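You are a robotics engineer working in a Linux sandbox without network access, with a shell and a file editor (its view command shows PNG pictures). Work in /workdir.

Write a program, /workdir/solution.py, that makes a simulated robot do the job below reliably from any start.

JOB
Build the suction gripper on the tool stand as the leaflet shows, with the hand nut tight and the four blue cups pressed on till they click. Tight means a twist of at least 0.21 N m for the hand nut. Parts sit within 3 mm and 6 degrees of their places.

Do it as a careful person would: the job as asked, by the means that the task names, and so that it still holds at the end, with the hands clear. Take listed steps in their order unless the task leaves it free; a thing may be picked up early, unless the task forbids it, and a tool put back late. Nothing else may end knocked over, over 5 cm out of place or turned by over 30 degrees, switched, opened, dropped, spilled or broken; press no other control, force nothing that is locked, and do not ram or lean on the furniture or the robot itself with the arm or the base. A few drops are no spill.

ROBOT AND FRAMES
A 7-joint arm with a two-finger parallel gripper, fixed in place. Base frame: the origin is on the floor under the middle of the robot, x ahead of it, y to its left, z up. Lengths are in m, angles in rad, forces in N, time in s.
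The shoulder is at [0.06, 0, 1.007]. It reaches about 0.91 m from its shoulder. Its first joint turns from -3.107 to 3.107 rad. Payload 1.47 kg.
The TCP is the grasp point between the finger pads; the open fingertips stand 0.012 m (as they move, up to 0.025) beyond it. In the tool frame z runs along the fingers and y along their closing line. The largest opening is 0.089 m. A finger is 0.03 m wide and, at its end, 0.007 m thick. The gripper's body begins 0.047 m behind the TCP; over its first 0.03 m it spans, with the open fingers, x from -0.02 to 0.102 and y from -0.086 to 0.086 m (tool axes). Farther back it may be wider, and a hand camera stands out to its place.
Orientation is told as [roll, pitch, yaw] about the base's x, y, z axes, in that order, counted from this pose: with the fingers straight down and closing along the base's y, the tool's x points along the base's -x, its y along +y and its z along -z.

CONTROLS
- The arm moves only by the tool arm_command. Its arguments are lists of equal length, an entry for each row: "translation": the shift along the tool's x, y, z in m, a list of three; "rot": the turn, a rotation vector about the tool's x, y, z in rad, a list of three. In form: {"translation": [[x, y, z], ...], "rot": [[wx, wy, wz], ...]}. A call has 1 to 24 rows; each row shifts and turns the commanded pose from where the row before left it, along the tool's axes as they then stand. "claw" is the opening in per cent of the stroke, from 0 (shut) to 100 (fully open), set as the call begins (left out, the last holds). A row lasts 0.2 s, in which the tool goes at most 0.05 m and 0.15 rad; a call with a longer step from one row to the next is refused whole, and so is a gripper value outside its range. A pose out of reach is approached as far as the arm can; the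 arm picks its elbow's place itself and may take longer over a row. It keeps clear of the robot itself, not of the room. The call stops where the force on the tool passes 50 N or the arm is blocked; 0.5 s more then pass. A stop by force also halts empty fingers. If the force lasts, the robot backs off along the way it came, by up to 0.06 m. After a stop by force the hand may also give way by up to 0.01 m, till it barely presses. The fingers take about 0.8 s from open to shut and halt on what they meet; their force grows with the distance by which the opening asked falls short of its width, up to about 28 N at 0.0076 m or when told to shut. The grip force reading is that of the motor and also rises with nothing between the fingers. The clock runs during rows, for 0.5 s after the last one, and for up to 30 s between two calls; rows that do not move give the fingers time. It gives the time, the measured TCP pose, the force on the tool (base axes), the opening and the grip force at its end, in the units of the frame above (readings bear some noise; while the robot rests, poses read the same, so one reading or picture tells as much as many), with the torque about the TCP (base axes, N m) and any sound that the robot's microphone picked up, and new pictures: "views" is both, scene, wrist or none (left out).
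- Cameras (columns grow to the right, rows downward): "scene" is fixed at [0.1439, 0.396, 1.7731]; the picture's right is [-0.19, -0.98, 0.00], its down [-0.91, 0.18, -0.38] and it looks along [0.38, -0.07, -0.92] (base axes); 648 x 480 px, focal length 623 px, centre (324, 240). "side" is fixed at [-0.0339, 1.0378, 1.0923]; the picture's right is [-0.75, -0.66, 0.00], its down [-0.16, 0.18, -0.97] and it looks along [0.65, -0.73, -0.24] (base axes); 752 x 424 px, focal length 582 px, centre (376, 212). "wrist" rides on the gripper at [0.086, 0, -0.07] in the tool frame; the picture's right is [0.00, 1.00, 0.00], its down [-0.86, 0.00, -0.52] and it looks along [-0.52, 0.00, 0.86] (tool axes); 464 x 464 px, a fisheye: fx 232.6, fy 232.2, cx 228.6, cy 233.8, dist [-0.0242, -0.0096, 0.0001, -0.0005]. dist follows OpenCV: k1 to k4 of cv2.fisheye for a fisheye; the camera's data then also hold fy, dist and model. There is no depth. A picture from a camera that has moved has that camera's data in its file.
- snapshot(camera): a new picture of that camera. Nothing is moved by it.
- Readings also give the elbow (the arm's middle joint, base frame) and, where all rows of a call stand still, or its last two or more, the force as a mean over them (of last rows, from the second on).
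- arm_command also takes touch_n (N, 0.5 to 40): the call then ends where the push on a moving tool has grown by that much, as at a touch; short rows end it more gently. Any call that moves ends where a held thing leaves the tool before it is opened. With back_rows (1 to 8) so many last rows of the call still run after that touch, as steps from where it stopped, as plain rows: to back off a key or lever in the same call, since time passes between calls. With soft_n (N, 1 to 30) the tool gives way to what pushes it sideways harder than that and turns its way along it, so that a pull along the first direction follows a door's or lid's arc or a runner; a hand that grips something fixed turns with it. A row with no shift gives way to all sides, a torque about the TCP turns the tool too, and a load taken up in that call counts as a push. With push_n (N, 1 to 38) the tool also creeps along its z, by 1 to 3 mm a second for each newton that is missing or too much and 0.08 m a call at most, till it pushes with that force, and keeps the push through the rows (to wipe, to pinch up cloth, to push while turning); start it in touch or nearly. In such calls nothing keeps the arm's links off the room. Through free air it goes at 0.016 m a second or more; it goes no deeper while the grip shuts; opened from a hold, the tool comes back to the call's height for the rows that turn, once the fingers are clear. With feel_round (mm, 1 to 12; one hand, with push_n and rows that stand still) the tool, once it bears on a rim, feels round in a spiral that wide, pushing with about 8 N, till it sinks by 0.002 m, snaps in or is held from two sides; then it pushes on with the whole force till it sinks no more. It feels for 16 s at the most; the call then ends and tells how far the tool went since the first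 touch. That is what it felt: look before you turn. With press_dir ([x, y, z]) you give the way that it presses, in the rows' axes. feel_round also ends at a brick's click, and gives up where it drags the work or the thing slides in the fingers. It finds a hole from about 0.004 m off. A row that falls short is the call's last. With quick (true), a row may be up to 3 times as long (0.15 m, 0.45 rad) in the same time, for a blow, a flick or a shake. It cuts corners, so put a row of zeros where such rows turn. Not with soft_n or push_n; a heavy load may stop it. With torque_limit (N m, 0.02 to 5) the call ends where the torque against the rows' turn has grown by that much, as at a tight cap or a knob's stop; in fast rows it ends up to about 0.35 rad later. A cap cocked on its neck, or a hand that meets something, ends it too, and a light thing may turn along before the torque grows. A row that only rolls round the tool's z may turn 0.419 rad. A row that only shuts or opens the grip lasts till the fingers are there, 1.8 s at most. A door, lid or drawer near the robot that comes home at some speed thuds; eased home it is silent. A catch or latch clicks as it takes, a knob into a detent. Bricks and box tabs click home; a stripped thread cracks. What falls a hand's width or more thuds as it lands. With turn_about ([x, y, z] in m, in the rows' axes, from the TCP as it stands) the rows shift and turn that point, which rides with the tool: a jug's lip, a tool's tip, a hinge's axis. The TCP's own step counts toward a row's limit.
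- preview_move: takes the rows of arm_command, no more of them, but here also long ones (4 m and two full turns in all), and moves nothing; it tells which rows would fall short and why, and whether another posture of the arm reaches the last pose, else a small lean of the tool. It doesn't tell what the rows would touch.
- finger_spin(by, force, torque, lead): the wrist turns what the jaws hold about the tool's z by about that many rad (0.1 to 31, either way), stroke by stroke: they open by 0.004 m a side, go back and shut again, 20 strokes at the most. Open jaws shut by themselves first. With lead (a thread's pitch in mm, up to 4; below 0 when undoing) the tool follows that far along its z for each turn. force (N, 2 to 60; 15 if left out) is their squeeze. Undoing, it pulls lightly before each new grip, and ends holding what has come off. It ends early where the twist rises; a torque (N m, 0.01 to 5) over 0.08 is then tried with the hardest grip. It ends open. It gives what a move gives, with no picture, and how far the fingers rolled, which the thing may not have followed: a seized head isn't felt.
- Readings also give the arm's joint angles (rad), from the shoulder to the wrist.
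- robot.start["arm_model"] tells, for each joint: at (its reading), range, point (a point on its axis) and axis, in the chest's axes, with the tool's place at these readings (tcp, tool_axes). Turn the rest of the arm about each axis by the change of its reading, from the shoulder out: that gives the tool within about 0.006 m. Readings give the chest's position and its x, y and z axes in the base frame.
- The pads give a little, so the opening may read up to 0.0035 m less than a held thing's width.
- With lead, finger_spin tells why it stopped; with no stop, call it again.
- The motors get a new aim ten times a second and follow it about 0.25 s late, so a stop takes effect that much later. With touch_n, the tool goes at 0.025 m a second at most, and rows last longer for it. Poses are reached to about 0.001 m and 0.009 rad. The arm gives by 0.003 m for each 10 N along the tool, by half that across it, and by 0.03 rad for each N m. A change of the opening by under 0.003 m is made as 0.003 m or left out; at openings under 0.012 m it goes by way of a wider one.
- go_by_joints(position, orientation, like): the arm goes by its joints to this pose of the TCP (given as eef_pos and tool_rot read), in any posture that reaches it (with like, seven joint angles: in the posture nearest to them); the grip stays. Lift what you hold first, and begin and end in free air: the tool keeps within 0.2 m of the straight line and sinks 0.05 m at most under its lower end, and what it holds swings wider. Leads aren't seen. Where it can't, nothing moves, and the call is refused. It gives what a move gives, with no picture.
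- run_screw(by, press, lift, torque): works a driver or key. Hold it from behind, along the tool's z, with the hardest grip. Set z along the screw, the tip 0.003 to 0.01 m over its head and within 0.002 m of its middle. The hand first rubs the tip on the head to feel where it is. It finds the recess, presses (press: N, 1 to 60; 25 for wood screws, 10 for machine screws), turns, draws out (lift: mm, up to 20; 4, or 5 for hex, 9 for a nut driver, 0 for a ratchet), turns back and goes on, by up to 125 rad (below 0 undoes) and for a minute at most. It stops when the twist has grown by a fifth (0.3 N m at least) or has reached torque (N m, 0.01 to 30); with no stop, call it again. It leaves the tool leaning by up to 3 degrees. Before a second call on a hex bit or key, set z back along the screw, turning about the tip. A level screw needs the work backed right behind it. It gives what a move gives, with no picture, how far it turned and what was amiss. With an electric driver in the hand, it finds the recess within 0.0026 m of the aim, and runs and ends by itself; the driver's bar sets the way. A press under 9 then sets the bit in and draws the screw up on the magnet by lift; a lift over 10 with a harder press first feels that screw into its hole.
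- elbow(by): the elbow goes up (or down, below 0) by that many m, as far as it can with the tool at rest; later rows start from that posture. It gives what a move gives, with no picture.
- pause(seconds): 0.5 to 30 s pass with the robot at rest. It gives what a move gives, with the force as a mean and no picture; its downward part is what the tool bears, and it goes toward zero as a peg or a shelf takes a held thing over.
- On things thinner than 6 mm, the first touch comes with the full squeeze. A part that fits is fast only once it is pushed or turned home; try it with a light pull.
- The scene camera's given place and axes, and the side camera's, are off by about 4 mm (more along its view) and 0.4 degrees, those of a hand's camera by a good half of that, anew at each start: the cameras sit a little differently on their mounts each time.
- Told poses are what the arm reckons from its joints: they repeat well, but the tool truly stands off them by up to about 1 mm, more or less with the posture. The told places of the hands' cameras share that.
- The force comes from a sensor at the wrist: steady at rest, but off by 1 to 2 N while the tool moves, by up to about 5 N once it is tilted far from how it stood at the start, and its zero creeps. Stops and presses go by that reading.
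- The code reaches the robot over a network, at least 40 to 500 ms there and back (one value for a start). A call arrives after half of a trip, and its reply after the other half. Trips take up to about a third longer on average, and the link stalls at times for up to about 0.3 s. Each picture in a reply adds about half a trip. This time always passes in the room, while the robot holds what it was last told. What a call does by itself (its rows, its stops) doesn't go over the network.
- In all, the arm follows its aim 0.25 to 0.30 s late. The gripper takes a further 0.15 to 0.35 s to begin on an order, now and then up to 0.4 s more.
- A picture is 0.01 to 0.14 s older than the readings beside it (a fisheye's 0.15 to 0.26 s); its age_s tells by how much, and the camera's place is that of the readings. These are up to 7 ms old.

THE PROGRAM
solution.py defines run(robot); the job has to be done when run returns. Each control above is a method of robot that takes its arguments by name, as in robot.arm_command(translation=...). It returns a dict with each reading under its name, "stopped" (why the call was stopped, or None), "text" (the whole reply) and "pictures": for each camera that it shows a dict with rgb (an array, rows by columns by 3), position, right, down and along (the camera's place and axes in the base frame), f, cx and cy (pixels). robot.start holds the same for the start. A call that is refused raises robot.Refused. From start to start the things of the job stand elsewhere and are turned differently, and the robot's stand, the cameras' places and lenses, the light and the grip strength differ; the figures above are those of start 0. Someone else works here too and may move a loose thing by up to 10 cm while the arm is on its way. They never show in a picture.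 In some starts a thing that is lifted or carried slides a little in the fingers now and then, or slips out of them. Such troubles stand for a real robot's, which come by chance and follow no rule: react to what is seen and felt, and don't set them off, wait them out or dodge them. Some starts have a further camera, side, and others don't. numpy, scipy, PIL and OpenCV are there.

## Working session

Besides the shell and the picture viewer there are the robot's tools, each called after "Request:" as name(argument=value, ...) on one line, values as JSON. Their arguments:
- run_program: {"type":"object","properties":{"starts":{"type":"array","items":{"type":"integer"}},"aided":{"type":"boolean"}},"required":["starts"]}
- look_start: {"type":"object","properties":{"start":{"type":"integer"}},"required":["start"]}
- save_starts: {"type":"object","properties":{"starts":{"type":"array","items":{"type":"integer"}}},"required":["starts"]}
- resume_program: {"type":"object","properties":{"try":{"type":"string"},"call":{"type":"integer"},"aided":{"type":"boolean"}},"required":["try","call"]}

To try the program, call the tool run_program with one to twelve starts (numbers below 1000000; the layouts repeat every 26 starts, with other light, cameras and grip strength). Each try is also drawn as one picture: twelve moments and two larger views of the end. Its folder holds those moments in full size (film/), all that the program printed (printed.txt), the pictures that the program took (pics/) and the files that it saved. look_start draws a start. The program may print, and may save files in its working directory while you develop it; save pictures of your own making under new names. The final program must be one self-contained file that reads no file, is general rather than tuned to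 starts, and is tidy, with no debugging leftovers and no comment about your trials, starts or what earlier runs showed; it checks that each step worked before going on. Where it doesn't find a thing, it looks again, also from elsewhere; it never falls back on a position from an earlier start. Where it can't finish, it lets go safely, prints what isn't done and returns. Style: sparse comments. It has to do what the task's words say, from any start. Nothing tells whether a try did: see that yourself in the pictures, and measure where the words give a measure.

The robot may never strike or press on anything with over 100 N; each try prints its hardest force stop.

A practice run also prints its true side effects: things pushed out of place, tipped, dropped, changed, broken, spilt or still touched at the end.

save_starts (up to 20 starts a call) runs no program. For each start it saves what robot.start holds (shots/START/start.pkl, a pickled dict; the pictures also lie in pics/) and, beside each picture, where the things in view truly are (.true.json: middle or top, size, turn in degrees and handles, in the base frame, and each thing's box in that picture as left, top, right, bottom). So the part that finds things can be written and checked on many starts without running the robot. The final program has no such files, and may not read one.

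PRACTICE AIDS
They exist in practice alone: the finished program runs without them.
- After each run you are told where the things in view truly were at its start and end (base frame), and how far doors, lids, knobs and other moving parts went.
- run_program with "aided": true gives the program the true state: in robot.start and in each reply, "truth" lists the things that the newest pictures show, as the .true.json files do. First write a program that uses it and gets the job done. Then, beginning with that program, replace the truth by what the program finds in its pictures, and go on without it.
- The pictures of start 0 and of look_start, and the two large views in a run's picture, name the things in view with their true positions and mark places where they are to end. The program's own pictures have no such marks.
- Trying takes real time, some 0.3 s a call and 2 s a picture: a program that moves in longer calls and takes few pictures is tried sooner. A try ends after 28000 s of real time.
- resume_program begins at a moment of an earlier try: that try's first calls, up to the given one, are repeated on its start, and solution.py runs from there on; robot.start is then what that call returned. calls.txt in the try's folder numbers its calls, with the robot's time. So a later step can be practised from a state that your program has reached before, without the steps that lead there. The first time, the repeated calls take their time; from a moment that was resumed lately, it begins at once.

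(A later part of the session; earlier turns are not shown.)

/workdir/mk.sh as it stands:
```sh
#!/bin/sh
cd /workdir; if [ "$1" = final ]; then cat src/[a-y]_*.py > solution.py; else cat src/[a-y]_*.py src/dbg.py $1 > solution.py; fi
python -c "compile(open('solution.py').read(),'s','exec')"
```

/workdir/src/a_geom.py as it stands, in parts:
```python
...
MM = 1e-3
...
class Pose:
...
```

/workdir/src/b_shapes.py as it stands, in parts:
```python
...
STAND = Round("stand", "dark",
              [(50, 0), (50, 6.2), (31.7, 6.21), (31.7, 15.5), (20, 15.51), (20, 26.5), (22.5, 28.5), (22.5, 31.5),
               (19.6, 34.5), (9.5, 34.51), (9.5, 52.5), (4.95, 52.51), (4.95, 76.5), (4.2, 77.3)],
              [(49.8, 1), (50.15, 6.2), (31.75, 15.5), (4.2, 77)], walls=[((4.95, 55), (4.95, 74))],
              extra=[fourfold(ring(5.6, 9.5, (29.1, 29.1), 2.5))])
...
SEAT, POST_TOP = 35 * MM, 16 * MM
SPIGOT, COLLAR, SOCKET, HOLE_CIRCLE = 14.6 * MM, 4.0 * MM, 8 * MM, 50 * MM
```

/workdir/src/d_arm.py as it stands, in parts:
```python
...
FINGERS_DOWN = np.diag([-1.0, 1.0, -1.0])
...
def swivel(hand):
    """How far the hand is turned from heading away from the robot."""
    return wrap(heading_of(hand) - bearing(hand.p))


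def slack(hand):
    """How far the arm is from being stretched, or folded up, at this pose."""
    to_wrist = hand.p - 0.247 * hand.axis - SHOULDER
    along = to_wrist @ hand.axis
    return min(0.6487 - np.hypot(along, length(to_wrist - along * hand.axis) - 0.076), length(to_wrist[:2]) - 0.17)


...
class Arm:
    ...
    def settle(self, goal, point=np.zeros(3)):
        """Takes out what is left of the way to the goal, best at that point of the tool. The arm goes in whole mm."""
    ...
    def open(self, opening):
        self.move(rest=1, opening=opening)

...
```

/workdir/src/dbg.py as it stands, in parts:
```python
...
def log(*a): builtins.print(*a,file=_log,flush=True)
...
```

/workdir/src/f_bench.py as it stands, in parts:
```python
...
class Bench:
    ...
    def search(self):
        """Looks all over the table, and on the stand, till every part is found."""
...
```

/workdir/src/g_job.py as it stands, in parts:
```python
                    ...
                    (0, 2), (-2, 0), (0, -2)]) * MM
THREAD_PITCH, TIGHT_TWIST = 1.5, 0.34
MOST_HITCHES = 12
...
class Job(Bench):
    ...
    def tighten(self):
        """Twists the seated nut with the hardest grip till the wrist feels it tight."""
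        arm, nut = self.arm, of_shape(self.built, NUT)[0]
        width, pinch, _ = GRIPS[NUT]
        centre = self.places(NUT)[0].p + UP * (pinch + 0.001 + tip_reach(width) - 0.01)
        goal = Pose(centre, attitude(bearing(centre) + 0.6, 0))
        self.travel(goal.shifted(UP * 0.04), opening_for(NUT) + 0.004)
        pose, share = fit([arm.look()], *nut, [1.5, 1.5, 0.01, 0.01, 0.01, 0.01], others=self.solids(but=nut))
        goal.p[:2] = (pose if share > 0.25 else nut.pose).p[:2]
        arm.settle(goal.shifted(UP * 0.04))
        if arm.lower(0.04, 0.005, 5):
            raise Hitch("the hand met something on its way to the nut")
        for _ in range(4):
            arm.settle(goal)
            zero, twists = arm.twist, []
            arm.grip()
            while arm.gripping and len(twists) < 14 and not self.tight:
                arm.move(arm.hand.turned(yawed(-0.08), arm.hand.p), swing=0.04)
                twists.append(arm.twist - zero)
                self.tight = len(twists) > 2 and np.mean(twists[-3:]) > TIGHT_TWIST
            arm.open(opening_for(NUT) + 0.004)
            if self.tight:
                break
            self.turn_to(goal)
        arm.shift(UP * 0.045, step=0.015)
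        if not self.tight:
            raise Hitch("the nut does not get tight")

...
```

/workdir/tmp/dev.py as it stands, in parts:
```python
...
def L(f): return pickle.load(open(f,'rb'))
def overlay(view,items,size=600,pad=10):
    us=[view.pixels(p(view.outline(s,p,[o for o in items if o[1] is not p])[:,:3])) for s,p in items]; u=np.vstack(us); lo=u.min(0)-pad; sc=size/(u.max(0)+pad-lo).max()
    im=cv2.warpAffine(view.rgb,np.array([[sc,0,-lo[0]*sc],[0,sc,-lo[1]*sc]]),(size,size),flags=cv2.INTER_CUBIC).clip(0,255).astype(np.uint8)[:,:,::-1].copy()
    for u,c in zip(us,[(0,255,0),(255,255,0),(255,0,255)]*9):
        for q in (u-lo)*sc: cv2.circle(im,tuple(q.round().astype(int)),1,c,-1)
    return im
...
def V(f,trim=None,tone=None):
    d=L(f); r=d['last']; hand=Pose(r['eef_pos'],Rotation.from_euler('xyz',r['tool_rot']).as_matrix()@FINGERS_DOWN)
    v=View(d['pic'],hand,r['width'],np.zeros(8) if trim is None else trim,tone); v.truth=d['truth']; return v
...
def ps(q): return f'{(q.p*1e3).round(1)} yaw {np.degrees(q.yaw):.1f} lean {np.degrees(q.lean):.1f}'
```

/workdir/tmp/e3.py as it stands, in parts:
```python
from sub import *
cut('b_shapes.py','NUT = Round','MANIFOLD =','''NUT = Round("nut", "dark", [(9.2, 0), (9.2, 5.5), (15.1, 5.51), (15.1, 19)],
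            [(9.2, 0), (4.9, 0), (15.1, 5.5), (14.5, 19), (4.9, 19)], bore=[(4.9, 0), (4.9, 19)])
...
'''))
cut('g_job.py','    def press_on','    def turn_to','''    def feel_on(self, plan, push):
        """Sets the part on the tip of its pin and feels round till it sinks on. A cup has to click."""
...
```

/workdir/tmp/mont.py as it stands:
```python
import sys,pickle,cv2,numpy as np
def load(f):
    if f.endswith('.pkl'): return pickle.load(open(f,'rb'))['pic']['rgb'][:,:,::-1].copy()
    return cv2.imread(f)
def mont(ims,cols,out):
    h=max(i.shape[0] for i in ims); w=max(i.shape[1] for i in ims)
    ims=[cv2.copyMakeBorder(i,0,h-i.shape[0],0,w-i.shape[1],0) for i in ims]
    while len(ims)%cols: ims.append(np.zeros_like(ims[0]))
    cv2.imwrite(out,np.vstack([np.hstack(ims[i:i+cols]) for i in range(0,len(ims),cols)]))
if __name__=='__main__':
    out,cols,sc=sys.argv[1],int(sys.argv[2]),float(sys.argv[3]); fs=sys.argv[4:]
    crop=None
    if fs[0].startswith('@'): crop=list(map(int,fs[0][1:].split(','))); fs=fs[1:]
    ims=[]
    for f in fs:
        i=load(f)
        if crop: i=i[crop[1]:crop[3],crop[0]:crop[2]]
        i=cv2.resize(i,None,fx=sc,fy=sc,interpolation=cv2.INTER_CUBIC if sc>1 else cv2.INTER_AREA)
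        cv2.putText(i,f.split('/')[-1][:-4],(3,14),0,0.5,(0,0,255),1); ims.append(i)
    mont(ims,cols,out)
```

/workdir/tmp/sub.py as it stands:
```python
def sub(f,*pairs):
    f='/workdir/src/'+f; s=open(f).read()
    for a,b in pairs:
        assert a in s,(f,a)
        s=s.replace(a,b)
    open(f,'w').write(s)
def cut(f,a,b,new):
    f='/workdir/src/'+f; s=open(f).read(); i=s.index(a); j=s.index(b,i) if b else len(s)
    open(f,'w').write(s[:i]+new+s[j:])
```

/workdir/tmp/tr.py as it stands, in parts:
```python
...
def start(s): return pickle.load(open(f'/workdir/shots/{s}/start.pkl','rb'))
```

View /workdir/runs/019_start0/film.png

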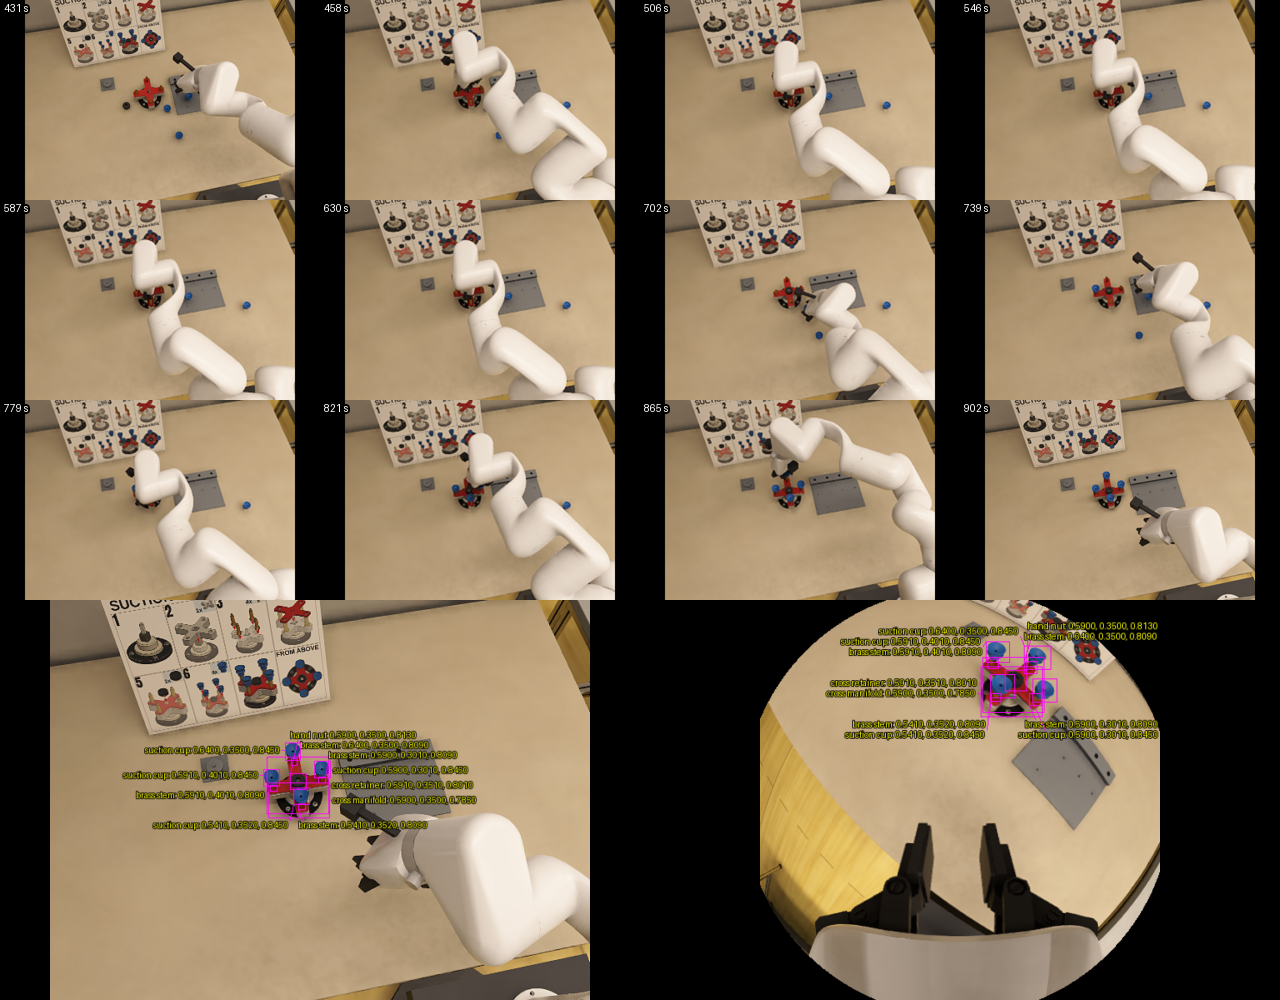

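```bash
cd /workdir && cat > tmp/e5.py <<'EOF'
from sub import *
sub('b_shapes.py',('14.6 * MM, 4.0 * MM, 8 * MM, 50 * MM','14.6 * MM, 4.0 * MM, 7.2 * MM, 50 * MM'))
sub('g_job.py',('''        for _ in range(4):
            arm.settle(goal)
''','''        for enough in TIGHT_TWISTS:
            arm.settle(goal)
'''),('> TIGHT_TWIST\n','> enough\n'),('THREAD_PITCH, TIGHT_TWIST = 1.5, 0.34','THREAD_PITCH = 1.5\nTIGHT_TWISTS = (0.34, 0.32, 0.3, 0.28)  # for each new grip, all well over the 0.21 N m asked'))
EOF
cd tmp && python3 e5.py && cd .. && ./mk.sh
```

```text
(no output)
```

Request:
run_program(starts=[209,212,215,218], aided=true)

```text
start 209: the program ran to its end; ended at 996 s after 474 calls; force stops 0; side effects: none; picture: runs/020_start209/film.png
truly, at the start (base frame, m): cross manifold middle [0.538, 0.344, 0.75], turned -91.0 degrees; cross retainer middle [0.69, 0.27, 0.758], turned -90.0 degrees; brass stem middle [0.732, -0.212, 0.769], turned 147.0 degrees; brass stem middle [0.591, 0.232, 0.769], turned -30.0 degrees; brass stem middle [0.699, 0.172, 0.769], turned -31.0 degrees; brass stem middle [0.451, -0.167, 0.769], turned -89.0 degrees; suction cup middle [0.657, 0.04, 0.754], turned 122.0 degrees; suction cup middle [0.406, 0.126, 0.754], turned 108.0 degrees; suction cup middle [0.537, 0.067, 0.754], turned -144.0 degrees; suction cup middle [0.71, 0.109, 0.754], turned -25.0 degrees; hand nut middle [0.723, -0.145, 0.749], turned 9.0 degrees
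truly, at the end (base frame, m): cross manifold middle [0.59, 0.1, 0.785], turned -90.0 degrees; cross retainer middle [0.591, 0.101, 0.801], turned -90.0 degrees; brass stem middle [0.591, 0.15, 0.809], turned 123.0 degrees; brass stem middle [0.641, 0.1, 0.809], turned -44.0 degrees; brass stem middle [0.541, 0.1, 0.809], turned -35.0 degrees; brass stem middle [0.591, 0.05, 0.809], turned -61.0 degrees; suction cup middle [0.541, 0.1, 0.845], turned 179.0 degrees; suction cup middle [0.591, 0.05, 0.845], turned 89.0 degrees; suction cup middle [0.591, 0.15, 0.845], turned -154.0 degrees; suction cup middle [0.641, 0.1, 0.845], turned -61.0 degrees; hand nut middle [0.59, 0.1, 0.813], turned 23.0 degrees
The gripper is built.

start 212: the program ran to its end; ended at 1232 s after 522 calls; force stops 0; side effects: none; picture: runs/020_start212/film.png
truly, at the start (base frame, m): cross manifold middle [0.472, 0.499, 0.75], turned -173.0 degrees; cross retainer middle [0.69, 0.47, 0.758], turned -90.0 degrees; brass stem middle [0.75, 0.026, 0.769], turned 0.0 degrees; brass stem middle [0.424, 0.333, 0.769], turned 111.0 degrees; brass stem middle [0.651, 0.323, 0.769], turned -97.0 degrees; brass stem middle [0.738, 0.139, 0.769], turned -39.0 degrees; suction cup middle [0.458, 0.128, 0.754], turned -2.0 degrees; suction cup middle [0.707, 0.236, 0.754], turned -9.0 degrees; suction cup middle [0.508, 0.268, 0.754], turned -178.0 degrees; suction cup middle [0.626, -0.1, 0.754], turned 148.0 degrees; hand nut middle [0.482, -0.046, 0.749], turned 131.0 degrees
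truly, at the end (base frame, m): cross manifold middle [0.59, 0.3, 0.785], turned 179.0 degrees; cross retainer middle [0.591, 0.299, 0.801], turned -92.0 degrees; brass stem middle [0.59, 0.25, 0.809], turned 21.0 degrees; brass stem middle [0.641, 0.298, 0.809], turned 96.0 degrees; brass stem middle [0.592, 0.35, 0.809], turned -103.0 degrees; brass stem middle [0.54, 0.3, 0.809], turned -14.0 degrees; suction cup middle [0.54, 0.3, 0.845], turned 21.0 degrees; suction cup middle [0.592, 0.35, 0.845], turned 42.0 degrees; suction cup middle [0.641, 0.298, 0.845], turned 170.0 degrees; suction cup middle [0.59, 0.25, 0.845], turned 76.0 degrees; hand nut middle [0.59, 0.3, 0.813], turned 97.0 degrees
The gripper is built.

start 215: the program ran to its end; ended at 530 s after 352 calls; force stops 0; side effects: none; picture: runs/020_start215/film.png
truly, at the start (base frame, m): cross manifold middle [0.456, 0.602, 0.75], turned -67.0 degrees; cross retainer middle [0.69, 0.52, 0.758], turned -90.0 degrees; brass stem middle [0.633, 0.404, 0.769], turned -126.0 degrees; brass stem middle [0.53, 0.411, 0.769], turned -142.0 degrees; brass stem middle [0.462, 0.4, 0.769], turned -19.0 degrees; brass stem middle [0.725, 0.169, 0.748], turned -96.0 degrees; suction cup middle [0.759, 0.364, 0.754], turned 27.0 degrees; suction cup middle [0.65, -0.041, 0.754], turned 72.0 degrees; suction cup middle [0.495, 0.069, 0.759], turned -10.0 degrees; suction cup middle [0.317, 0.31, 0.754], turned 90.0 degrees; hand nut middle [0.647, 0.322, 0.751], turned -111.0 degrees
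truly, at the end (base frame, m): cross manifold middle [0.591, 0.35, 0.785], turned -89.0 degrees; cross retainer middle [0.69, 0.52, 0.758], turned -90.0 degrees; brass stem middle [0.54, 0.349, 0.809], turned -95.0 degrees; brass stem middle [0.59, 0.401, 0.809], turned -157.0 degrees; brass stem middle [0.641, 0.352, 0.809], turned -32.0 degrees; brass stem middle [0.592, 0.3, 0.809], turned 165.0 degrees; suction cup middle [0.759, 0.364, 0.754], turned 27.0 degrees; suction cup middle [0.65, -0.041, 0.754], turned 72.0 degrees; suction cup middle [0.495, 0.069, 0.759], turned -10.0 degrees; suction cup middle [0.317, 0.31, 0.754], turned 90.0 degrees; hand nut middle [0.422, 0.317, 0.749], turned -77.0 degrees
Hitch: the arm doesn't get there
Hitch: the arm doesn't get there
Hitch: the arm doesn't get there
Hitch: the arm doesn't get there
Hitch: the arm doesn't get there
Hitch: the arm doesn't get there
Hitch: the arm doesn't get there
Not done: 1 x retainer, 1 x nut, 4 x cup, tightening the nut

start 218: the program ran to its end; ended at 549 s after 345 calls; force stops 0; side effects: none; picture: runs/020_start218/film.png
truly, at the start (base frame, m): cross manifold middle [0.478, 0.322, 0.75], turned 32.0 degrees; cross retainer middle [0.69, 0.47, 0.758], turned -90.0 degrees; brass stem middle [0.767, 0.163, 0.769], turned 38.0 degrees; brass stem middle [0.511, 0.16, 0.774], turned -75.0 degrees; brass stem middle [0.682, 0.107, 0.769], turned -51.0 degrees; brass stem middle [0.539, -0.116, 0.769], turned -107.0 degrees; suction cup middle [0.343, 0.22, 0.754], turned -46.0 degrees; suction cup middle [0.69, 0.306, 0.754], turned 150.0 degrees; suction cup middle [0.617, 0.193, 0.759], turned 43.0 degrees; suction cup middle [0.738, -0.01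, 0.754], turned 32.0 degrees; hand nut middle [0.762, 0.102, 0.749], turned 43.0 degrees
truly, at the end (base frame, m): cross manifold middle [0.59, 0.301, 0.785], turned 1.0 degrees; cross retainer middle [0.69, 0.47, 0.758], turned -90.0 degrees; brass stem middle [0.59, 0.251, 0.809], turned 50.0 degrees; brass stem middle [0.59, 0.351, 0.809], turned -60.0 degrees; brass stem middle [0.541, 0.3, 0.809], turned -4.0 degrees; brass stem middle [0.641, 0.301, 0.809], turned -66.0 degrees; suction cup middle [0.343, 0.22, 0.754], turned -46.0 degrees; suction cup middle [0.69, 0.306, 0.754], turned 150.0 degrees; suction cup middle [0.335, 0.346, 0.754], turned 121.0 degrees; suction cup middle [0.738, -0.01, 0.754], turned 32.0 degrees; hand nut middle [0.762, 0.102, 0.749], turned 43.0 degrees
Hitch: the arm doesn't get there
Hitch: the arm doesn't get there
Hitch: the arm doesn't get there
Hitch: the arm doesn't get there
Hitch: the arm doesn't get there
Hitch: the arm doesn't get there
Hitch: the arm doesn't get there
Not done: 1 x retainer, 1 x nut, 4 x cup, tightening the nut
```

```bash
cd /workdir; tail -qn1 runs/02[0-3]*/log.txt
```

```text
END 474 calls 1417 s
END 522 calls 1615 s
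END 352 calls 587 s
END 345 calls 615 s
```

```bash
cd /workdir && for s in 215 218; do grep -n -m1 -B16 "HITCH" runs/020_start$s/log.txt | cut -c1-330; done
```

```text
326-  fit@245 measure stem [590.6 302.9  39. ] y-150.9 a[-0.4  0.3] d[-0.6  2.7 -0.6] s0.83 | err [-1.6  3.1 -0.7] tilt 0
327-  fit@245 measure stem [590.4 303.   40.4] y-150.9 a[-0. -0.] d[-0.  -0.1 -0. ] s0.84 | err [-1.6  3.   0.7] tilt 0
328-[245] step t=402.4
329-[245] examine retainer [690.1 522.6  16. ] y0.5 a[-0. -0.] t=402.4
330-  .246 arm n9 claw=33.8 p[557.2 514.9 121.5] F[-1.0, 0.1, 0.7] T-0.07 w29.6  
331-  .248 arm n8 claw=33.8 p[677.1 401.3 116.7] F[-0.7, 0.4, 0.0] T-0.06 w29.6  
332-  fit@249 measure retainer [688.5 521.9  17.5] y0.2 a[-0.2  0.3] d[-1.6 -0.7  1.5] s0.81 | err [-1.5  1.9  1.8] tilt 0 yaw -90.0
333-  fit@249 measure retainer [688.2 522.4  16. ] y0.4 a[-0.  0.] d[-0.3  0.5  0. ] s0.70 | err [-1.8  2.4  0.3] tilt 0 yaw -90.0
334-  plan retainer 0.0s cost 3.23 swivel -0.73 tilt 0.60 -> [588.7 352.9  59. ] swivel -0.57 lean 0.00
335-[249] take  t=408.1
336-  .250 arm n12 claw=42.8 p[658.6 456.1 115.8] F[-1.3, 0.0, 0.1] T-0.06 w37.7  
337-  fit@251 sight retainer [688.3 524.8  16. ] y0.6 a[-0. -0.] d[0.1 2.4 0. ] s0.95 | err [-1.7  4.8  0.3] tilt 0 yaw -90.0
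338-  .252 arm n9  p[658.1 456.3 115.3] F[-1.1, 0.0, -0.1] T-0.04 w37.7  
339-  .253 arm n9  p[658.3 456.4 115.2] F[-1.0, 0.0, -0.1] T-0.04 w37.7  
340-  .254 arm n9  p[658.3 456.4 115.2] F[-1.0, 0.0, -0.1] T-0.04 w37.7  
341-  .255 arm n9  p[658.2 456.4 115.2] F[-1.0, -0.1, -0.1] T-0.03 w37.7  
342:HITCH the arm doesn't get there
303-  fit@238 measure stem [641.2 302.1  40.6] y-152.5 a[-0.  0.] d[ 0.  0. -0.] s0.77 | err [0.2 1.1 0.9] tilt 0
304-[238] step t=399.8
305-  plan cup 0.4s cost 0.72 swivel -0.20 tilt 0.00 -> [590.3 351.8  92. ] swivel 0.00 lean 0.00
306-[238] examine retainer [689.7 472.4  16. ] y0.0 a[0. 0.] t=399.8
307-  .239 arm n9 claw=33.8 p[569.8 488.  114.7] F[0.7, 0.1, 0.5] T0.03 w29.6  
308-  .241 arm n8 claw=33.8 p[671.1 352.1 115.9] F[0.6, -0.1, 0.3] T0.03 w29.6  
309-  fit@242 measure retainer [689.7 470.5  17.1] y0.1 a[0.2 0.2] d[ 0.1 -1.9  1.1] s0.94 | err [-0.3  0.5  1.4] tilt 0 yaw -90.0
310-  fit@242 measure retainer [689.8 470.7  16. ] y0.0 a[ 0. -0.] d[0.1 0.2 0. ] s0.89 | err [-0.2  0.7  0.3] tilt 0 yaw -90.0
311-  plan retainer 0.0s cost 2.63 swivel -0.68 tilt 0.45 -> [590.6 301.1  59.2] swivel -0.51 lean 0.00
312-[242] take  t=407.1
313-  .243 arm n12 claw=42.8 p[650.2 432.9 115. ] F[1.2, -0.1, 0.3] T0.02 w37.6  
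314-  fit@244 sight retainer [689.7 470.5  16. ] y0.1 a[ 0. -0.] d[-0.1 -0.2  0. ] s0.99 | err [-0.3  0.5  0.3] tilt 0 yaw -90.0
315-  .245 arm n6  p[650.2 432.8 114.7] F[0.5, 0.1, 0.3] T0.01 w37.6  
316-  .246 arm n6  p[650.2 432.9 114.6] F[0.7, 0.1, 0.3] T0.01 w37.6  
317-  .247 arm n6  p[650.2 432.9 114.7] F[0.7, 0.1, 0.3] T0.01 w37.6  
318-  .248 arm n6  p[650.2 432.9 114.6] F[0.7, 0.1, 0.3] T0.01 w37.6  
319:HITCH the arm doesn't get there
```

```bash
cd /workdir && cat > tmp/j1.py <<'EOF'
from dev import *
import sys
d=glob.glob('/workdir/runs/'+sys.argv[1])[0]
for f in sorted(glob.glob(d+'/v*.pkl')):
    n=int(f[-7:-4])
    if int(sys.argv[2])<=n<=int(sys.argv[3]):
        r=L(f)['last']; h=Pose(r['eef_pos'],Rotation.from_euler('xyz',r['tool_rot']).as_matrix()@FINGERS_DOWN)
        print(n,np.round(r['joint angles'],2),np.round(r['elbow'],2),'sw %.2f tilt %.2f side %.2f slack %.3f'%(swivel(h),np.arcsin(h.R[2,0]),h.R[2,1],slack(h)))
EOF
cd tmp; python3 j1.py 020_start215 190 262; python3 j1.py 020_start218 200 250; python3 -c "
import pickle,glob
s=pickle.load(open(glob.glob('/workdir/shots/*/start.pkl')[0],'rb'))
for j in s['arm_model']['joints'] if 'joints' in s['arm_model'] else s['arm_model']: print(j)
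"
```

```text
191 [ 1.15  0.68 -1.29  2.29  0.88  0.87  1.18] [0.19 0.16 1.23] sw -1.79 tilt 0.02 side 0.00 slack 0.271
200 [ 2.08  0.36 -2.37  2.72  0.68  0.46 -0.74] [0.06 0.08 1.3 ] sw 0.21 tilt 0.31 side 0.01 slack 0.145
202 [ 2.26  0.53 -2.04  2.7   0.8   0.52 -0.31] [0.02 0.13 1.27] sw -0.22 tilt 0.31 side -0.00 slack 0.145
204 [ 1.99 -0.45 -2.57  2.21  0.91  1.13 -2.48] [ 0.15 -0.14  1.25] sw 1.40 tilt 1.08 side -0.00 slack 0.264
208 [ 1.99 -0.66 -2.56  2.18  0.85  0.97 -2.56] [ 0.17 -0.18  1.21] sw 1.40 tilt 1.08 side 0.00 slack 0.255
210 [ 1.99 -0.66 -2.56  2.18  0.85  0.97 -2.56] [ 0.17 -0.18  1.21] sw 1.40 tilt 1.08 side 0.00 slack 0.255
214 [ 2.57 -0.92 -2.53  1.28 -0.38  1.7   0.24] [ 0.29 -0.11  1.15] sw 0.01 tilt -0.62 side 0.00 slack 0.063
220 [ 2.16  0.2  -2.48  2.69  0.68  0.28 -0.75] [0.08 0.03 1.3 ] sw 0.20 tilt 0.40 side -0.00 slack 0.156
222 [ 2.18  0.33 -2.01  2.69  0.62  0.26 -0.2 ] [0.06 0.09 1.29] sw -0.21 tilt 0.40 side -0.00 slack 0.157
224 [ 1.96 -0.41 -2.09  2.16 -0.49  0.82  0.35] [ 0.16 -0.11  1.27] sw -0.00 tilt 0.00 side -0.00 slack 0.239
229 [ 2.05 -0.52 -2.21  2.17 -0.63  0.74  0.44] [ 0.18 -0.13  1.25] sw 0.00 tilt 0.00 side -0.00 slack 0.245
231 [ 2.06 -0.52 -2.21  2.17 -0.64  0.75  0.45] [ 0.18 -0.13  1.25] sw -0.00 tilt -0.00 side 0.00 slack 0.244
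237 [ 2.95 -0.85 -2.16  1.52 -0.74  1.17  0.41] [ 0.3  -0.    1.18] sw 0.01 tilt 0.00 side -0.00 slack 0.107
243 [ 2.15 -0.43 -1.77  2.29 -0.87  0.32  0.45] [ 0.18 -0.08  1.27] sw 0.15 tilt 0.54 side -0.00 slack 0.251
245 [ 2.63 -0.24 -1.9   2.29 -0.92  0.34  0.88] [0.16 0.   1.29] sw -0.16 tilt 0.54 side 0.01 slack 0.251
247 [ 3.06 -1.44 -1.59  1.56 -1.84  1.18  0.87] [0.35 0.03 1.04] sw -0.12 tilt 0.54 side -0.00 slack 0.124
249 [ 2.86 -1.5  -1.57  1.45 -1.77  1.1   0.54] [ 0.35 -0.03  1.03] sw 0.12 tilt 0.54 side -0.00 slack 0.104
251 [ 3.06 -1.53 -1.53  1.38 -2.    1.28  0.98] [0.36 0.03 1.02] sw -0.28 tilt 0.57 side -0.00 slack 0.088
259 [ 2.52 -1.32 -1.38  2.23 -1.74  1.31  1.12] [ 0.32 -0.12  1.09] sw -0.16 tilt 0.54 side -0.00 slack 0.250
261 [ 2.16 -1.44 -1.37  2.23 -1.7   1.23  0.73] [ 0.26 -0.21  1.06] sw 0.15 tilt 0.54 side 0.00 slack 0.251
200 [ 1.97 -0.61 -2.16  2.11 -0.72  0.81  0.5 ] [ 0.18 -0.16  1.23] sw 0.00 tilt 0.00 side 0.00 slack 0.232
202 [ 1.97 -0.61 -2.16  2.11 -0.72  0.81  0.5 ] [ 0.18 -0.16  1.23] sw 0.00 tilt 0.00 side 0.00 slack 0.232
210 [ 3.05 -1.01 -2.15  1.24 -0.82  1.31  0.38] [0.33 0.02 1.14] sw 0.00 tilt -0.00 side 0.00 slack 0.062
213 [ 3.04 -1.02 -2.15  1.25 -0.84  1.29  0.39] [0.33 0.02 1.13] sw 0.00 tilt -0.00 side 0.00 slack 0.064
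217 [ 3.04 -1.02 -2.15  1.25 -0.84  1.29  0.39] [0.33 0.02 1.14] sw 0.00 tilt -0.01 side 0.00 slack 0.064
221 [ 3.04 -1.02 -2.15  1.25 -0.84  1.29  0.39] [0.33 0.02 1.13] sw 0.00 tilt -0.00 side 0.00 slack 0.064
226 [ 3.05 -1.03 -2.15  1.24 -0.84  1.3   0.39] [0.33 0.02 1.13] sw 0.00 tilt -0.00 side 0.00 slack 0.062
236 [ 1.89 -0.5  -1.59  2.37 -1.02  0.37  0.54] [ 0.15 -0.12  1.26] sw 0.16 tilt 0.54 side 0.01 slack 0.224
238 [ 2.24 -0.22 -1.58  2.38 -0.92  0.33  0.9 ] [ 0.14 -0.02  1.29] sw -0.16 tilt 0.54 side -0.00 slack 0.225
240 [ 3.06 -1.12 -1.92  1.59 -1.54  0.87  0.93] [0.33 0.03 1.12] sw -0.12 tilt 0.53 side -0.01 slack 0.133
242 [ 2.76 -1.16 -1.9   1.6  -1.47  0.79  0.62] [ 0.33 -0.06  1.11] sw 0.12 tilt 0.54 side 0.00 slack 0.135
244 [ 3.06 -1.47 -1.56  1.37 -1.9   1.38  1.12] [0.36 0.03 1.04] sw -0.43 tilt 0.48 side -0.00 slack 0.088
at
range
point
axis
slides
tcp
tool_axes
```

```bash
cd /workdir/tmp; python3 j1.py 020_start218 0 200 | awk 'NR%2==0' | cut -c1-100; python3 j1.py 020_start209 0 600 | awk 'NR%9==0' | cut -c1-100; python3 -c "
import pickle,glob
s=pickle.load(open(glob.glob('/workdir/shots/*/start.pkl')[0],'rb'))
print(s['arm_model']['range'])"
```

```text
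5 [ 0.05 -0.34  0.22  2.45  0.16  0.48 -0.13] [0.01 0.01 1.3 ] sw 0.01 tilt 0.54 side -0.00 slack 0.
9 [-0.65 -0.33 -0.15  2.45 -0.09  0.48  0.06] [0.02 0.02 1.3 ] sw 0.00 tilt 0.54 side -0.00 slack 0.
13 [-0.14 -0.59  0.19  2.46  0.15  1.01 -0.13] [-0.06  0.03  1.28] sw 0.00 tilt 0.26 side -0.00 slac
17 [ 0.28  0.59  0.38  1.46 -0.23  1.13 -1.12] [0.25 0.07 1.22] sw 1.26 tilt 0.00 side 0.00 slack 0.
21 [ 0.56  0.56 -0.12  1.47  0.07  1.12  1.21] [0.23 0.1  1.23] sw -1.25 tilt 0.00 side 0.00 slack 0
25 [-0.66  0.17  0.79  2.52 -0.01 -0.03 -0.22] [ 0.15 -0.02  1.29] sw 0.17 tilt 0.54 side 0.00 slack
31 [ 0.16  0.65  0.2   1.72 -0.17  0.79  0.91] [0.27 0.05 1.21] sw -0.81 tilt -0.00 side -0.00 slack
38 [ 0.3   0.23  0.59  2.35 -0.22  0.62  0.16] [0.16 0.06 1.28] sw 0.00 tilt 0.00 side -0.00 slack 0
50 [ 0.76 -0.04 -0.2   2.64  0.76  0.06 -0.84] [0.09 0.02 1.3 ] sw 0.18 tilt 0.50 side -0.00 slack 0
57 [ 0.72  0.3  -0.07  2.45 -0.15  0.09  0.26] [0.16 0.09 1.27] sw -0.11 tilt 0.30 side 0.00 slack 0
64 [ 0.69  0.32 -0.11  2.05 -0.26  0.53  0.8 ] [0.17 0.09 1.27] sw -0.55 tilt 0.30 side -0.01 slack 
69 [ 0.74  0.4  -0.16  2.07 -0.24  0.44  0.8 ] [0.18 0.1  1.26] sw -0.55 tilt 0.30 side -0.01 slack 
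78 [ 0.78 -0.01 -0.12  2.44 -0.42  0.19  0.53] [0.1  0.03 1.3 ] sw -0.16 tilt 0.54 side 0.01 slack 0
82 [ 0.55 -0.17 -0.02  2.71 -0.33  0.23  0.49] [0.06 0.   1.3 ] sw -0.20 tilt 0.39 side 0.00 slack 0
86 [ 0.78  0.24 -0.45  2.17  0.15  0.76 -0.11] [0.16 0.07 1.28] sw -0.00 tilt -0.01 side -0.00 slack
94 [ 0.75  0.33 -0.41  2.2   0.22  0.65 -0.16] [0.18 0.08 1.27] sw -0.00 tilt -0.01 side -0.00 slack
108 [ 1.12 -0.01 -0.46  2.43 -0.4   0.2   0.52] [0.1  0.03 1.3 ] sw -0.17 tilt 0.54 side -0.00 slack
112 [ 1.08  0.32 -0.66  2.33  0.62  0.04 -0.29] [0.15 0.1  1.27] sw -0.15 tilt 0.55 side 0.00 slack 
116 [ 0.82  0.56 -0.64  1.98  0.58  0.31 -0.16] [0.21 0.12 1.23] sw -0.20 tilt 0.45 side 0.00 slack 
121 [ 0.72  0.65 -0.51  1.97  0.66  0.21 -0.22] [0.24 0.12 1.21] sw -0.20 tilt 0.45 side 0.00 slack 
131 [ 0.87  0.29 -0.28  2.23  0.67  0.23 -0.76] [0.16 0.09 1.27] sw 0.20 tilt 0.45 side -0.00 slack 
140 [ 0.86  0.29 -0.28  2.23  0.67  0.23 -0.76] [0.16 0.09 1.27] sw 0.20 tilt 0.45 side -0.00 slack 
152 [ 1.28 -0.01 -0.63  2.44 -0.39  0.19  0.5 ] [0.1  0.03 1.3 ] sw -0.15 tilt 0.54 side 0.00 slack 
156 [ 1.09  0.64 -0.74  1.91  0.9   0.3  -0.47] [0.19 0.17 1.22] sw -0.13 tilt 0.54 side 0.00 slack 
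160 [ 0.59  1.   -0.66  1.12  0.69  1.03 -0.52] [0.3  0.12 1.13] sw 0.20 tilt 0.20 side 0.00 slack 0
166 [ 0.58  1.06 -0.62  1.14  0.71  0.94 -0.54] [0.31 0.13 1.11] sw 0.20 tilt 0.20 side 0.00 slack 0
178 [ 1.1   0.54 -0.74  1.91  0.61  0.7  -0.62] [0.17 0.15 1.24] sw 0.20 tilt 0.20 side 0.00 slack 0
187 [ 1.24 -0.01 -0.58  2.44 -0.42  0.19  0.53] [0.1  0.03 1.3 ] sw -0.17 tilt 0.55 side -0.00 slack
191 [ 0.71 -0.36 -1.32  2.66 -0.83  0.25  0.35] [ 0.02 -0.1   1.29] sw 0.20 tilt 0.42 side 0.00 slac
200 [ 1.97 -0.61 -2.16  2.11 -0.72  0.81  0.5 ] [ 0.18 -0.16  1.23] sw 0.00 tilt 0.00 side 0.00 slac
19 [ 0.03 -0.02  0.16  2.54  0.02  0.08 -0.01] [0.1  0.01 1.3 ] sw -0.00 tilt 0.54 side 0.00 slack 0
48 [ 1.77  0.2  -0.87  2.51  0.46 -0.02 -0.14] [0.08 0.1  1.29] sw -0.16 tilt 0.55 side -0.00 slack 
87 [ 2.97 -0.37 -2.62  2.15 -1.06  0.22  1.01] [0.21 0.   1.26] sw -0.15 tilt 0.55 side -0.00 slack 
118 [ 2.79 -0.76 -2.18  1.7  -0.7   1.06  0.43] [ 0.29 -0.04  1.2 ] sw 0.00 tilt -0.00 side -0.00 sl
148 [ 1.56 -0.45 -1.99  2.38 -0.69  0.68  0.5 ] [ 0.11 -0.15  1.26] sw -0.00 tilt 0.01 side 0.00 sla
177 [-0.11  0.98 -0.32  1.15  0.33  0.96 -0.15] [ 0.33 -0.05  1.13] sw -0.00 tilt 0.10 side -0.00 sl
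215 [ 2.79 -0.59 -2.21  2.04 -1.32  0.46  1.11] [ 0.25 -0.03  1.23] sw -0.14 tilt 0.54 side 0.00 sla
254 [ 1.66 -0.76 -2.    2.07 -1.34  0.46  0.73] [ 0.13 -0.21  1.21] sw 0.15 tilt 0.54 side -0.00 sla
317 [ 1.57 -0.83 -1.74  2.34 -1.55  0.54  0.85] [ 0.11 -0.22  1.2 ] sw 0.16 tilt 0.54 side -0.00 sla
362 [ 1.99 -0.79 -1.57  2.34 -1.54  0.77  1.23] [ 0.19 -0.17  1.21] sw -0.16 tilt 0.54 side -0.01 sl
403 [ 1.3  -1.09 -1.17  2.68 -1.09  1.18  0.54] [ 0.04 -0.25  1.16] sw 0.25 tilt 0.15 side -0.00 sla
442 [ 1.94 -0.6  -1.15  2.67 -1.07  0.7   1.02] [ 0.16 -0.12  1.26] sw -0.22 tilt 0.31 side 0.00 sla
[[-3.05433, 3.05433], [-2.02458, 2.05949], [-3.05433, 3.05433], [-0.05236, 3.15905], [-3.05433, 3.05433], [-1.65806, 3.10669], [-3.05433, 3.05433]]
```

```bash
cd /workdir && for s in 209 212 215 218; do python3 - <<EOF
import pickle,re,numpy as np
np.set_printoptions(precision=1,suppress=True)
d='runs/020_start$s'
t=pickle.load(open(d+'/s021.pkl','rb'))['trim']; print($s,t[:6]*1e3,t[6:])
for k in ('measure','sight','held'):
    e=np.array([[float(x) for x in m.group(1).split()] for l in open(d+'/log.txt') if k in l for m in [re.search(r'err \[(.*?)\]',l)] if m]); print('  ',k,len(e),np.median(e,0),np.percentile(abs(e),90,axis=0))
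EOF
done; cat > tmp/c1.py <<'EOF'
from dev import *
d='/workdir/runs/020_start215'
st=L(d+'/s021.pkl'); tone=st['tone']; trim=st['trim']
stand=[Pose(p,R) for n,p,R in st['fixtures'] if n=='stand'][0]; print(ps(stand))
ims=[overlay(V(f'{d}/v{n:03d}.pkl',trim,tone),[(STAND,stand)],400,14) for n in (17,19,21)]
mont(ims,3,'a.png')
EOF
cd tmp; python3 c1.py
```

```text
209 [ 0.5  0.4 -1.8  0.5  1.8  3.4] [-0.3  0.1]
   measure 61 [-0.9 -1.   0.3] [1.4 1.7 1.4]
   sight 24 [-1.2 -0.9  0.1] [2.  1.4 0.5]
   held 34 [-1.3 -0.8 -0.3] [2.4 1.3 3.7]
212 [ 2.3  2.9 -0.8 -1.2  0.5 -1.3] [-0.1 -0.5]
   measure 48 [0.7 0.2 0.4] [1.  0.6 1.2]
   sight 28 [ 0.2 -0.2  0.3] [0.8 0.5 0.5]
   held 33 [-0.3 -0.4 -0.1] [1.7 1.  4.4]
215 [ 2.1  0.4 -2.1  0.4 -0.1 -1. ] [0.2 0.1]
   measure 43 [-0.5  1.9  0.3] [1.8 4.1 1. ]
   sight 23 [-0.1  1.1  0.3] [1.5 3.4 1. ]
   held 17 [-0.2 -0.2  0.1] [1.5 1.2 3.7]
218 [-1.2 -0.2  0.2  0.4  0.2 -0.7] [-0.4  0. ]
   measure 42 [-0.1  0.7  0.6] [0.4 1.3 1.8]
   sight 19 [-0.6  0.5  0.3] [1.1 1.  0.3]
   held 24 [-0.8  0.2 -0.3] [1.3 0.8 1.9]
[590.4 350.9 740.2] yaw 0.4 lean 0.0
```

View /workdir/tmp/a.png

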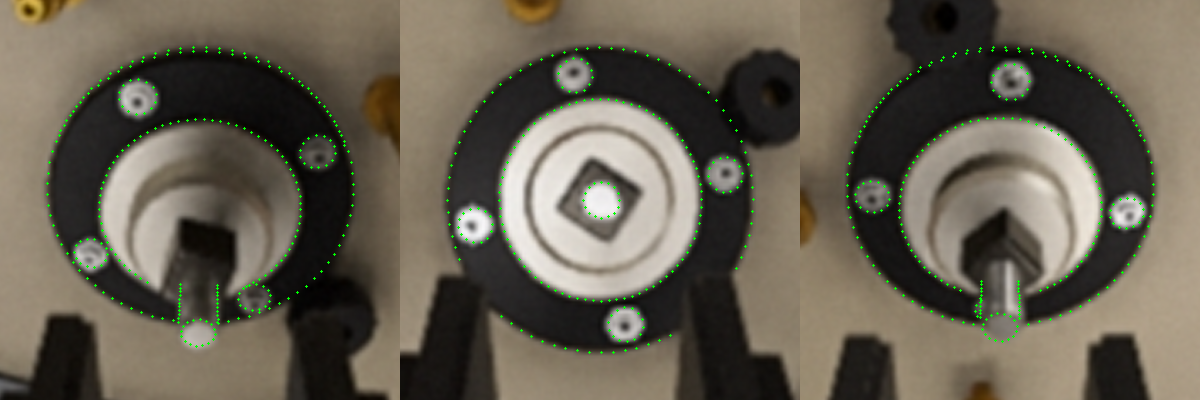

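```bash
cd /workdir && grep 'sight' runs/020_start215/log.txt | sed 's/ y-*[0-9.]* a\[[^]]*\]//' | cut -c1-120 | head -18; cd tmp; python3 j1.py 020_start215 0 200 | awk 'NR%4==0' | cut -c1-60
```

```text
  fit@27 sight nut [644.8 324.3   1. ] d[-0.2 -0.9  0. ] s0.80 | err [-0.3  1.3 -0.8] tilt 13
  fit@34 sight nut [643.7 324.4   1. ] d[-1.1  0.1  0. ] s0.63 | err [-1.4  1.3 -0.8] tilt 13
  fit@52 sight manifold [456.6 603.1   0. ] d[ 1.  -0.8 -0. ] s0.95 | err [ 0.6  1.1 -0.1] tilt 0 yaw -67.0
  fit@59 sight manifold [456.2 602.9   0. ] d[-0.5 -0.2  0. ] s0.78 | err [ 0.2  0.9 -0.1] tilt 0 yaw -67.0
  fit@86 sight stem [632.8 403.3   0. ] d[ 0.  -2.2  0. ] s0.81 | err [-0.2 -0.7  0.3] tilt 0
  fit@93 sight stem [633.  403.6   0. ] d[0.2 0.2 0. ] s0.53 | err [-0.  -0.4  0.3] tilt 0
  fit@117 sight stem [530.2 411.3  -0. ] d[ 0.8 -1.5  0. ] s0.83 | err [0.2 0.3 0.3] tilt 0
  fit@125 sight stem [529.9 410.8  -0. ] d[-0.3 -0.5  0. ] s0.83 | err [-0.1 -0.2  0.3] tilt 0
  fit@149 sight stem [462.6 399.5  -0. ] d[ 0.7 -1.8  0. ] s0.88 | err [ 0.6 -0.5  0.3] tilt 0
  fit@153 sight stem [462.5 399.1  -0. ] d[-0.1 -0.5  0. ] s0.85 | err [ 0.5 -0.9  0.3] tilt 0
  fit@177 sight stem [697.4 168.3  11.6] d[ 1.1 -0.7 -0. ] s0.88 | err [ 1.5 -0.5 -0.1] tilt 96
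  fit@184 sight stem [696.8 167.9  11.6] d[-0.6  0.1  0. ] s0.45 | err [ 0.9 -0.4 -0.1] tilt 96
  fit@204 sight stem [505.7 -23.3  10.8] d[-1.6  1.6 -0. ] s0.80 | err [-1.6  1.2 -1. ] tilt 96
  fit@208 sight stem [506.4 -23.6  10.8] d[ 0.2 -0.2 -0. ] s0.78 | err [-1.4  1.1 -1. ] tilt 96
  fit@224 sight stem [531.6 -85.2  -0. ] d[ 0.4 -0.8 -0. ] s0.84 | err [0.6 0.8 0.3] tilt 0
  fit@229 sight stem [531.1 -85.   -0. ] d[-0.5  0.2 -0. ] s0.88 | err [0.1 1.  0.3] tilt 0
  fit@251 sight retainer [688.3 524.8  16. ] d[0.1 2.4 0. ] s0.95 | err [-1.7  4.8  0.3] tilt 0 yaw -90.0
  fit@267 sight retainer [688.8 523.4  16. ] d[ 0.4  0.4 -0. ] s0.93 | err [-1.2  3.4  0.3] tilt 0 yaw -90.0
9 [-0.64 -0.34 -0.15  2.45 -0.12  0.48  0.09] [0.02 0.02 1.3
17 [ 0.36  0.71  0.4   1.29 -0.27  1.2  -1.11] [0.26 0.1  1.
25 [-0.05  0.34  0.37  2.22 -0.19  0.07 -0.04] [0.21 0.01 1.
41 [ 0.32  0.26  0.39  2.3  -0.2   0.5   0.15] [0.17 0.06 1.
59 [ 1.04  0.82  0.02  1.5  -0.34  0.61  0.9 ] [0.18 0.22 1.
78 [ 0.74  0.07 -0.02  2.34 -0.36  0.2   0.48] [0.11 0.05 1.
86 [ 0.84  0.93 -0.37  1.1   0.27  1.08  0.49] [0.25 0.19 1.
109 [ 1.1   0.08 -0.37  2.35 -0.29  0.19  0.42] [0.11 0.05 1
117 [ 1.09  0.72 -0.49  1.49  0.37  1.03 -0.42] [0.19 0.19 1
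141 [ 1.61  0.1  -0.87  2.35 -0.08  0.2   0.26] [0.1  0.07 1
149 [ 1.46  0.63 -0.8   1.78  0.54  0.97 -0.34] [0.12 0.2  1
169 [ 1.45  0.14 -0.99  2.32  0.68  0.26 -0.71] [0.11 0.06 1
177 [ 0.58  1.04 -0.68  0.99  0.61  1.28 -0.  ] [0.31 0.12 1
200 [ 2.08  0.36 -2.37  2.72  0.68  0.46 -0.74] [0.06 0.08 1
```

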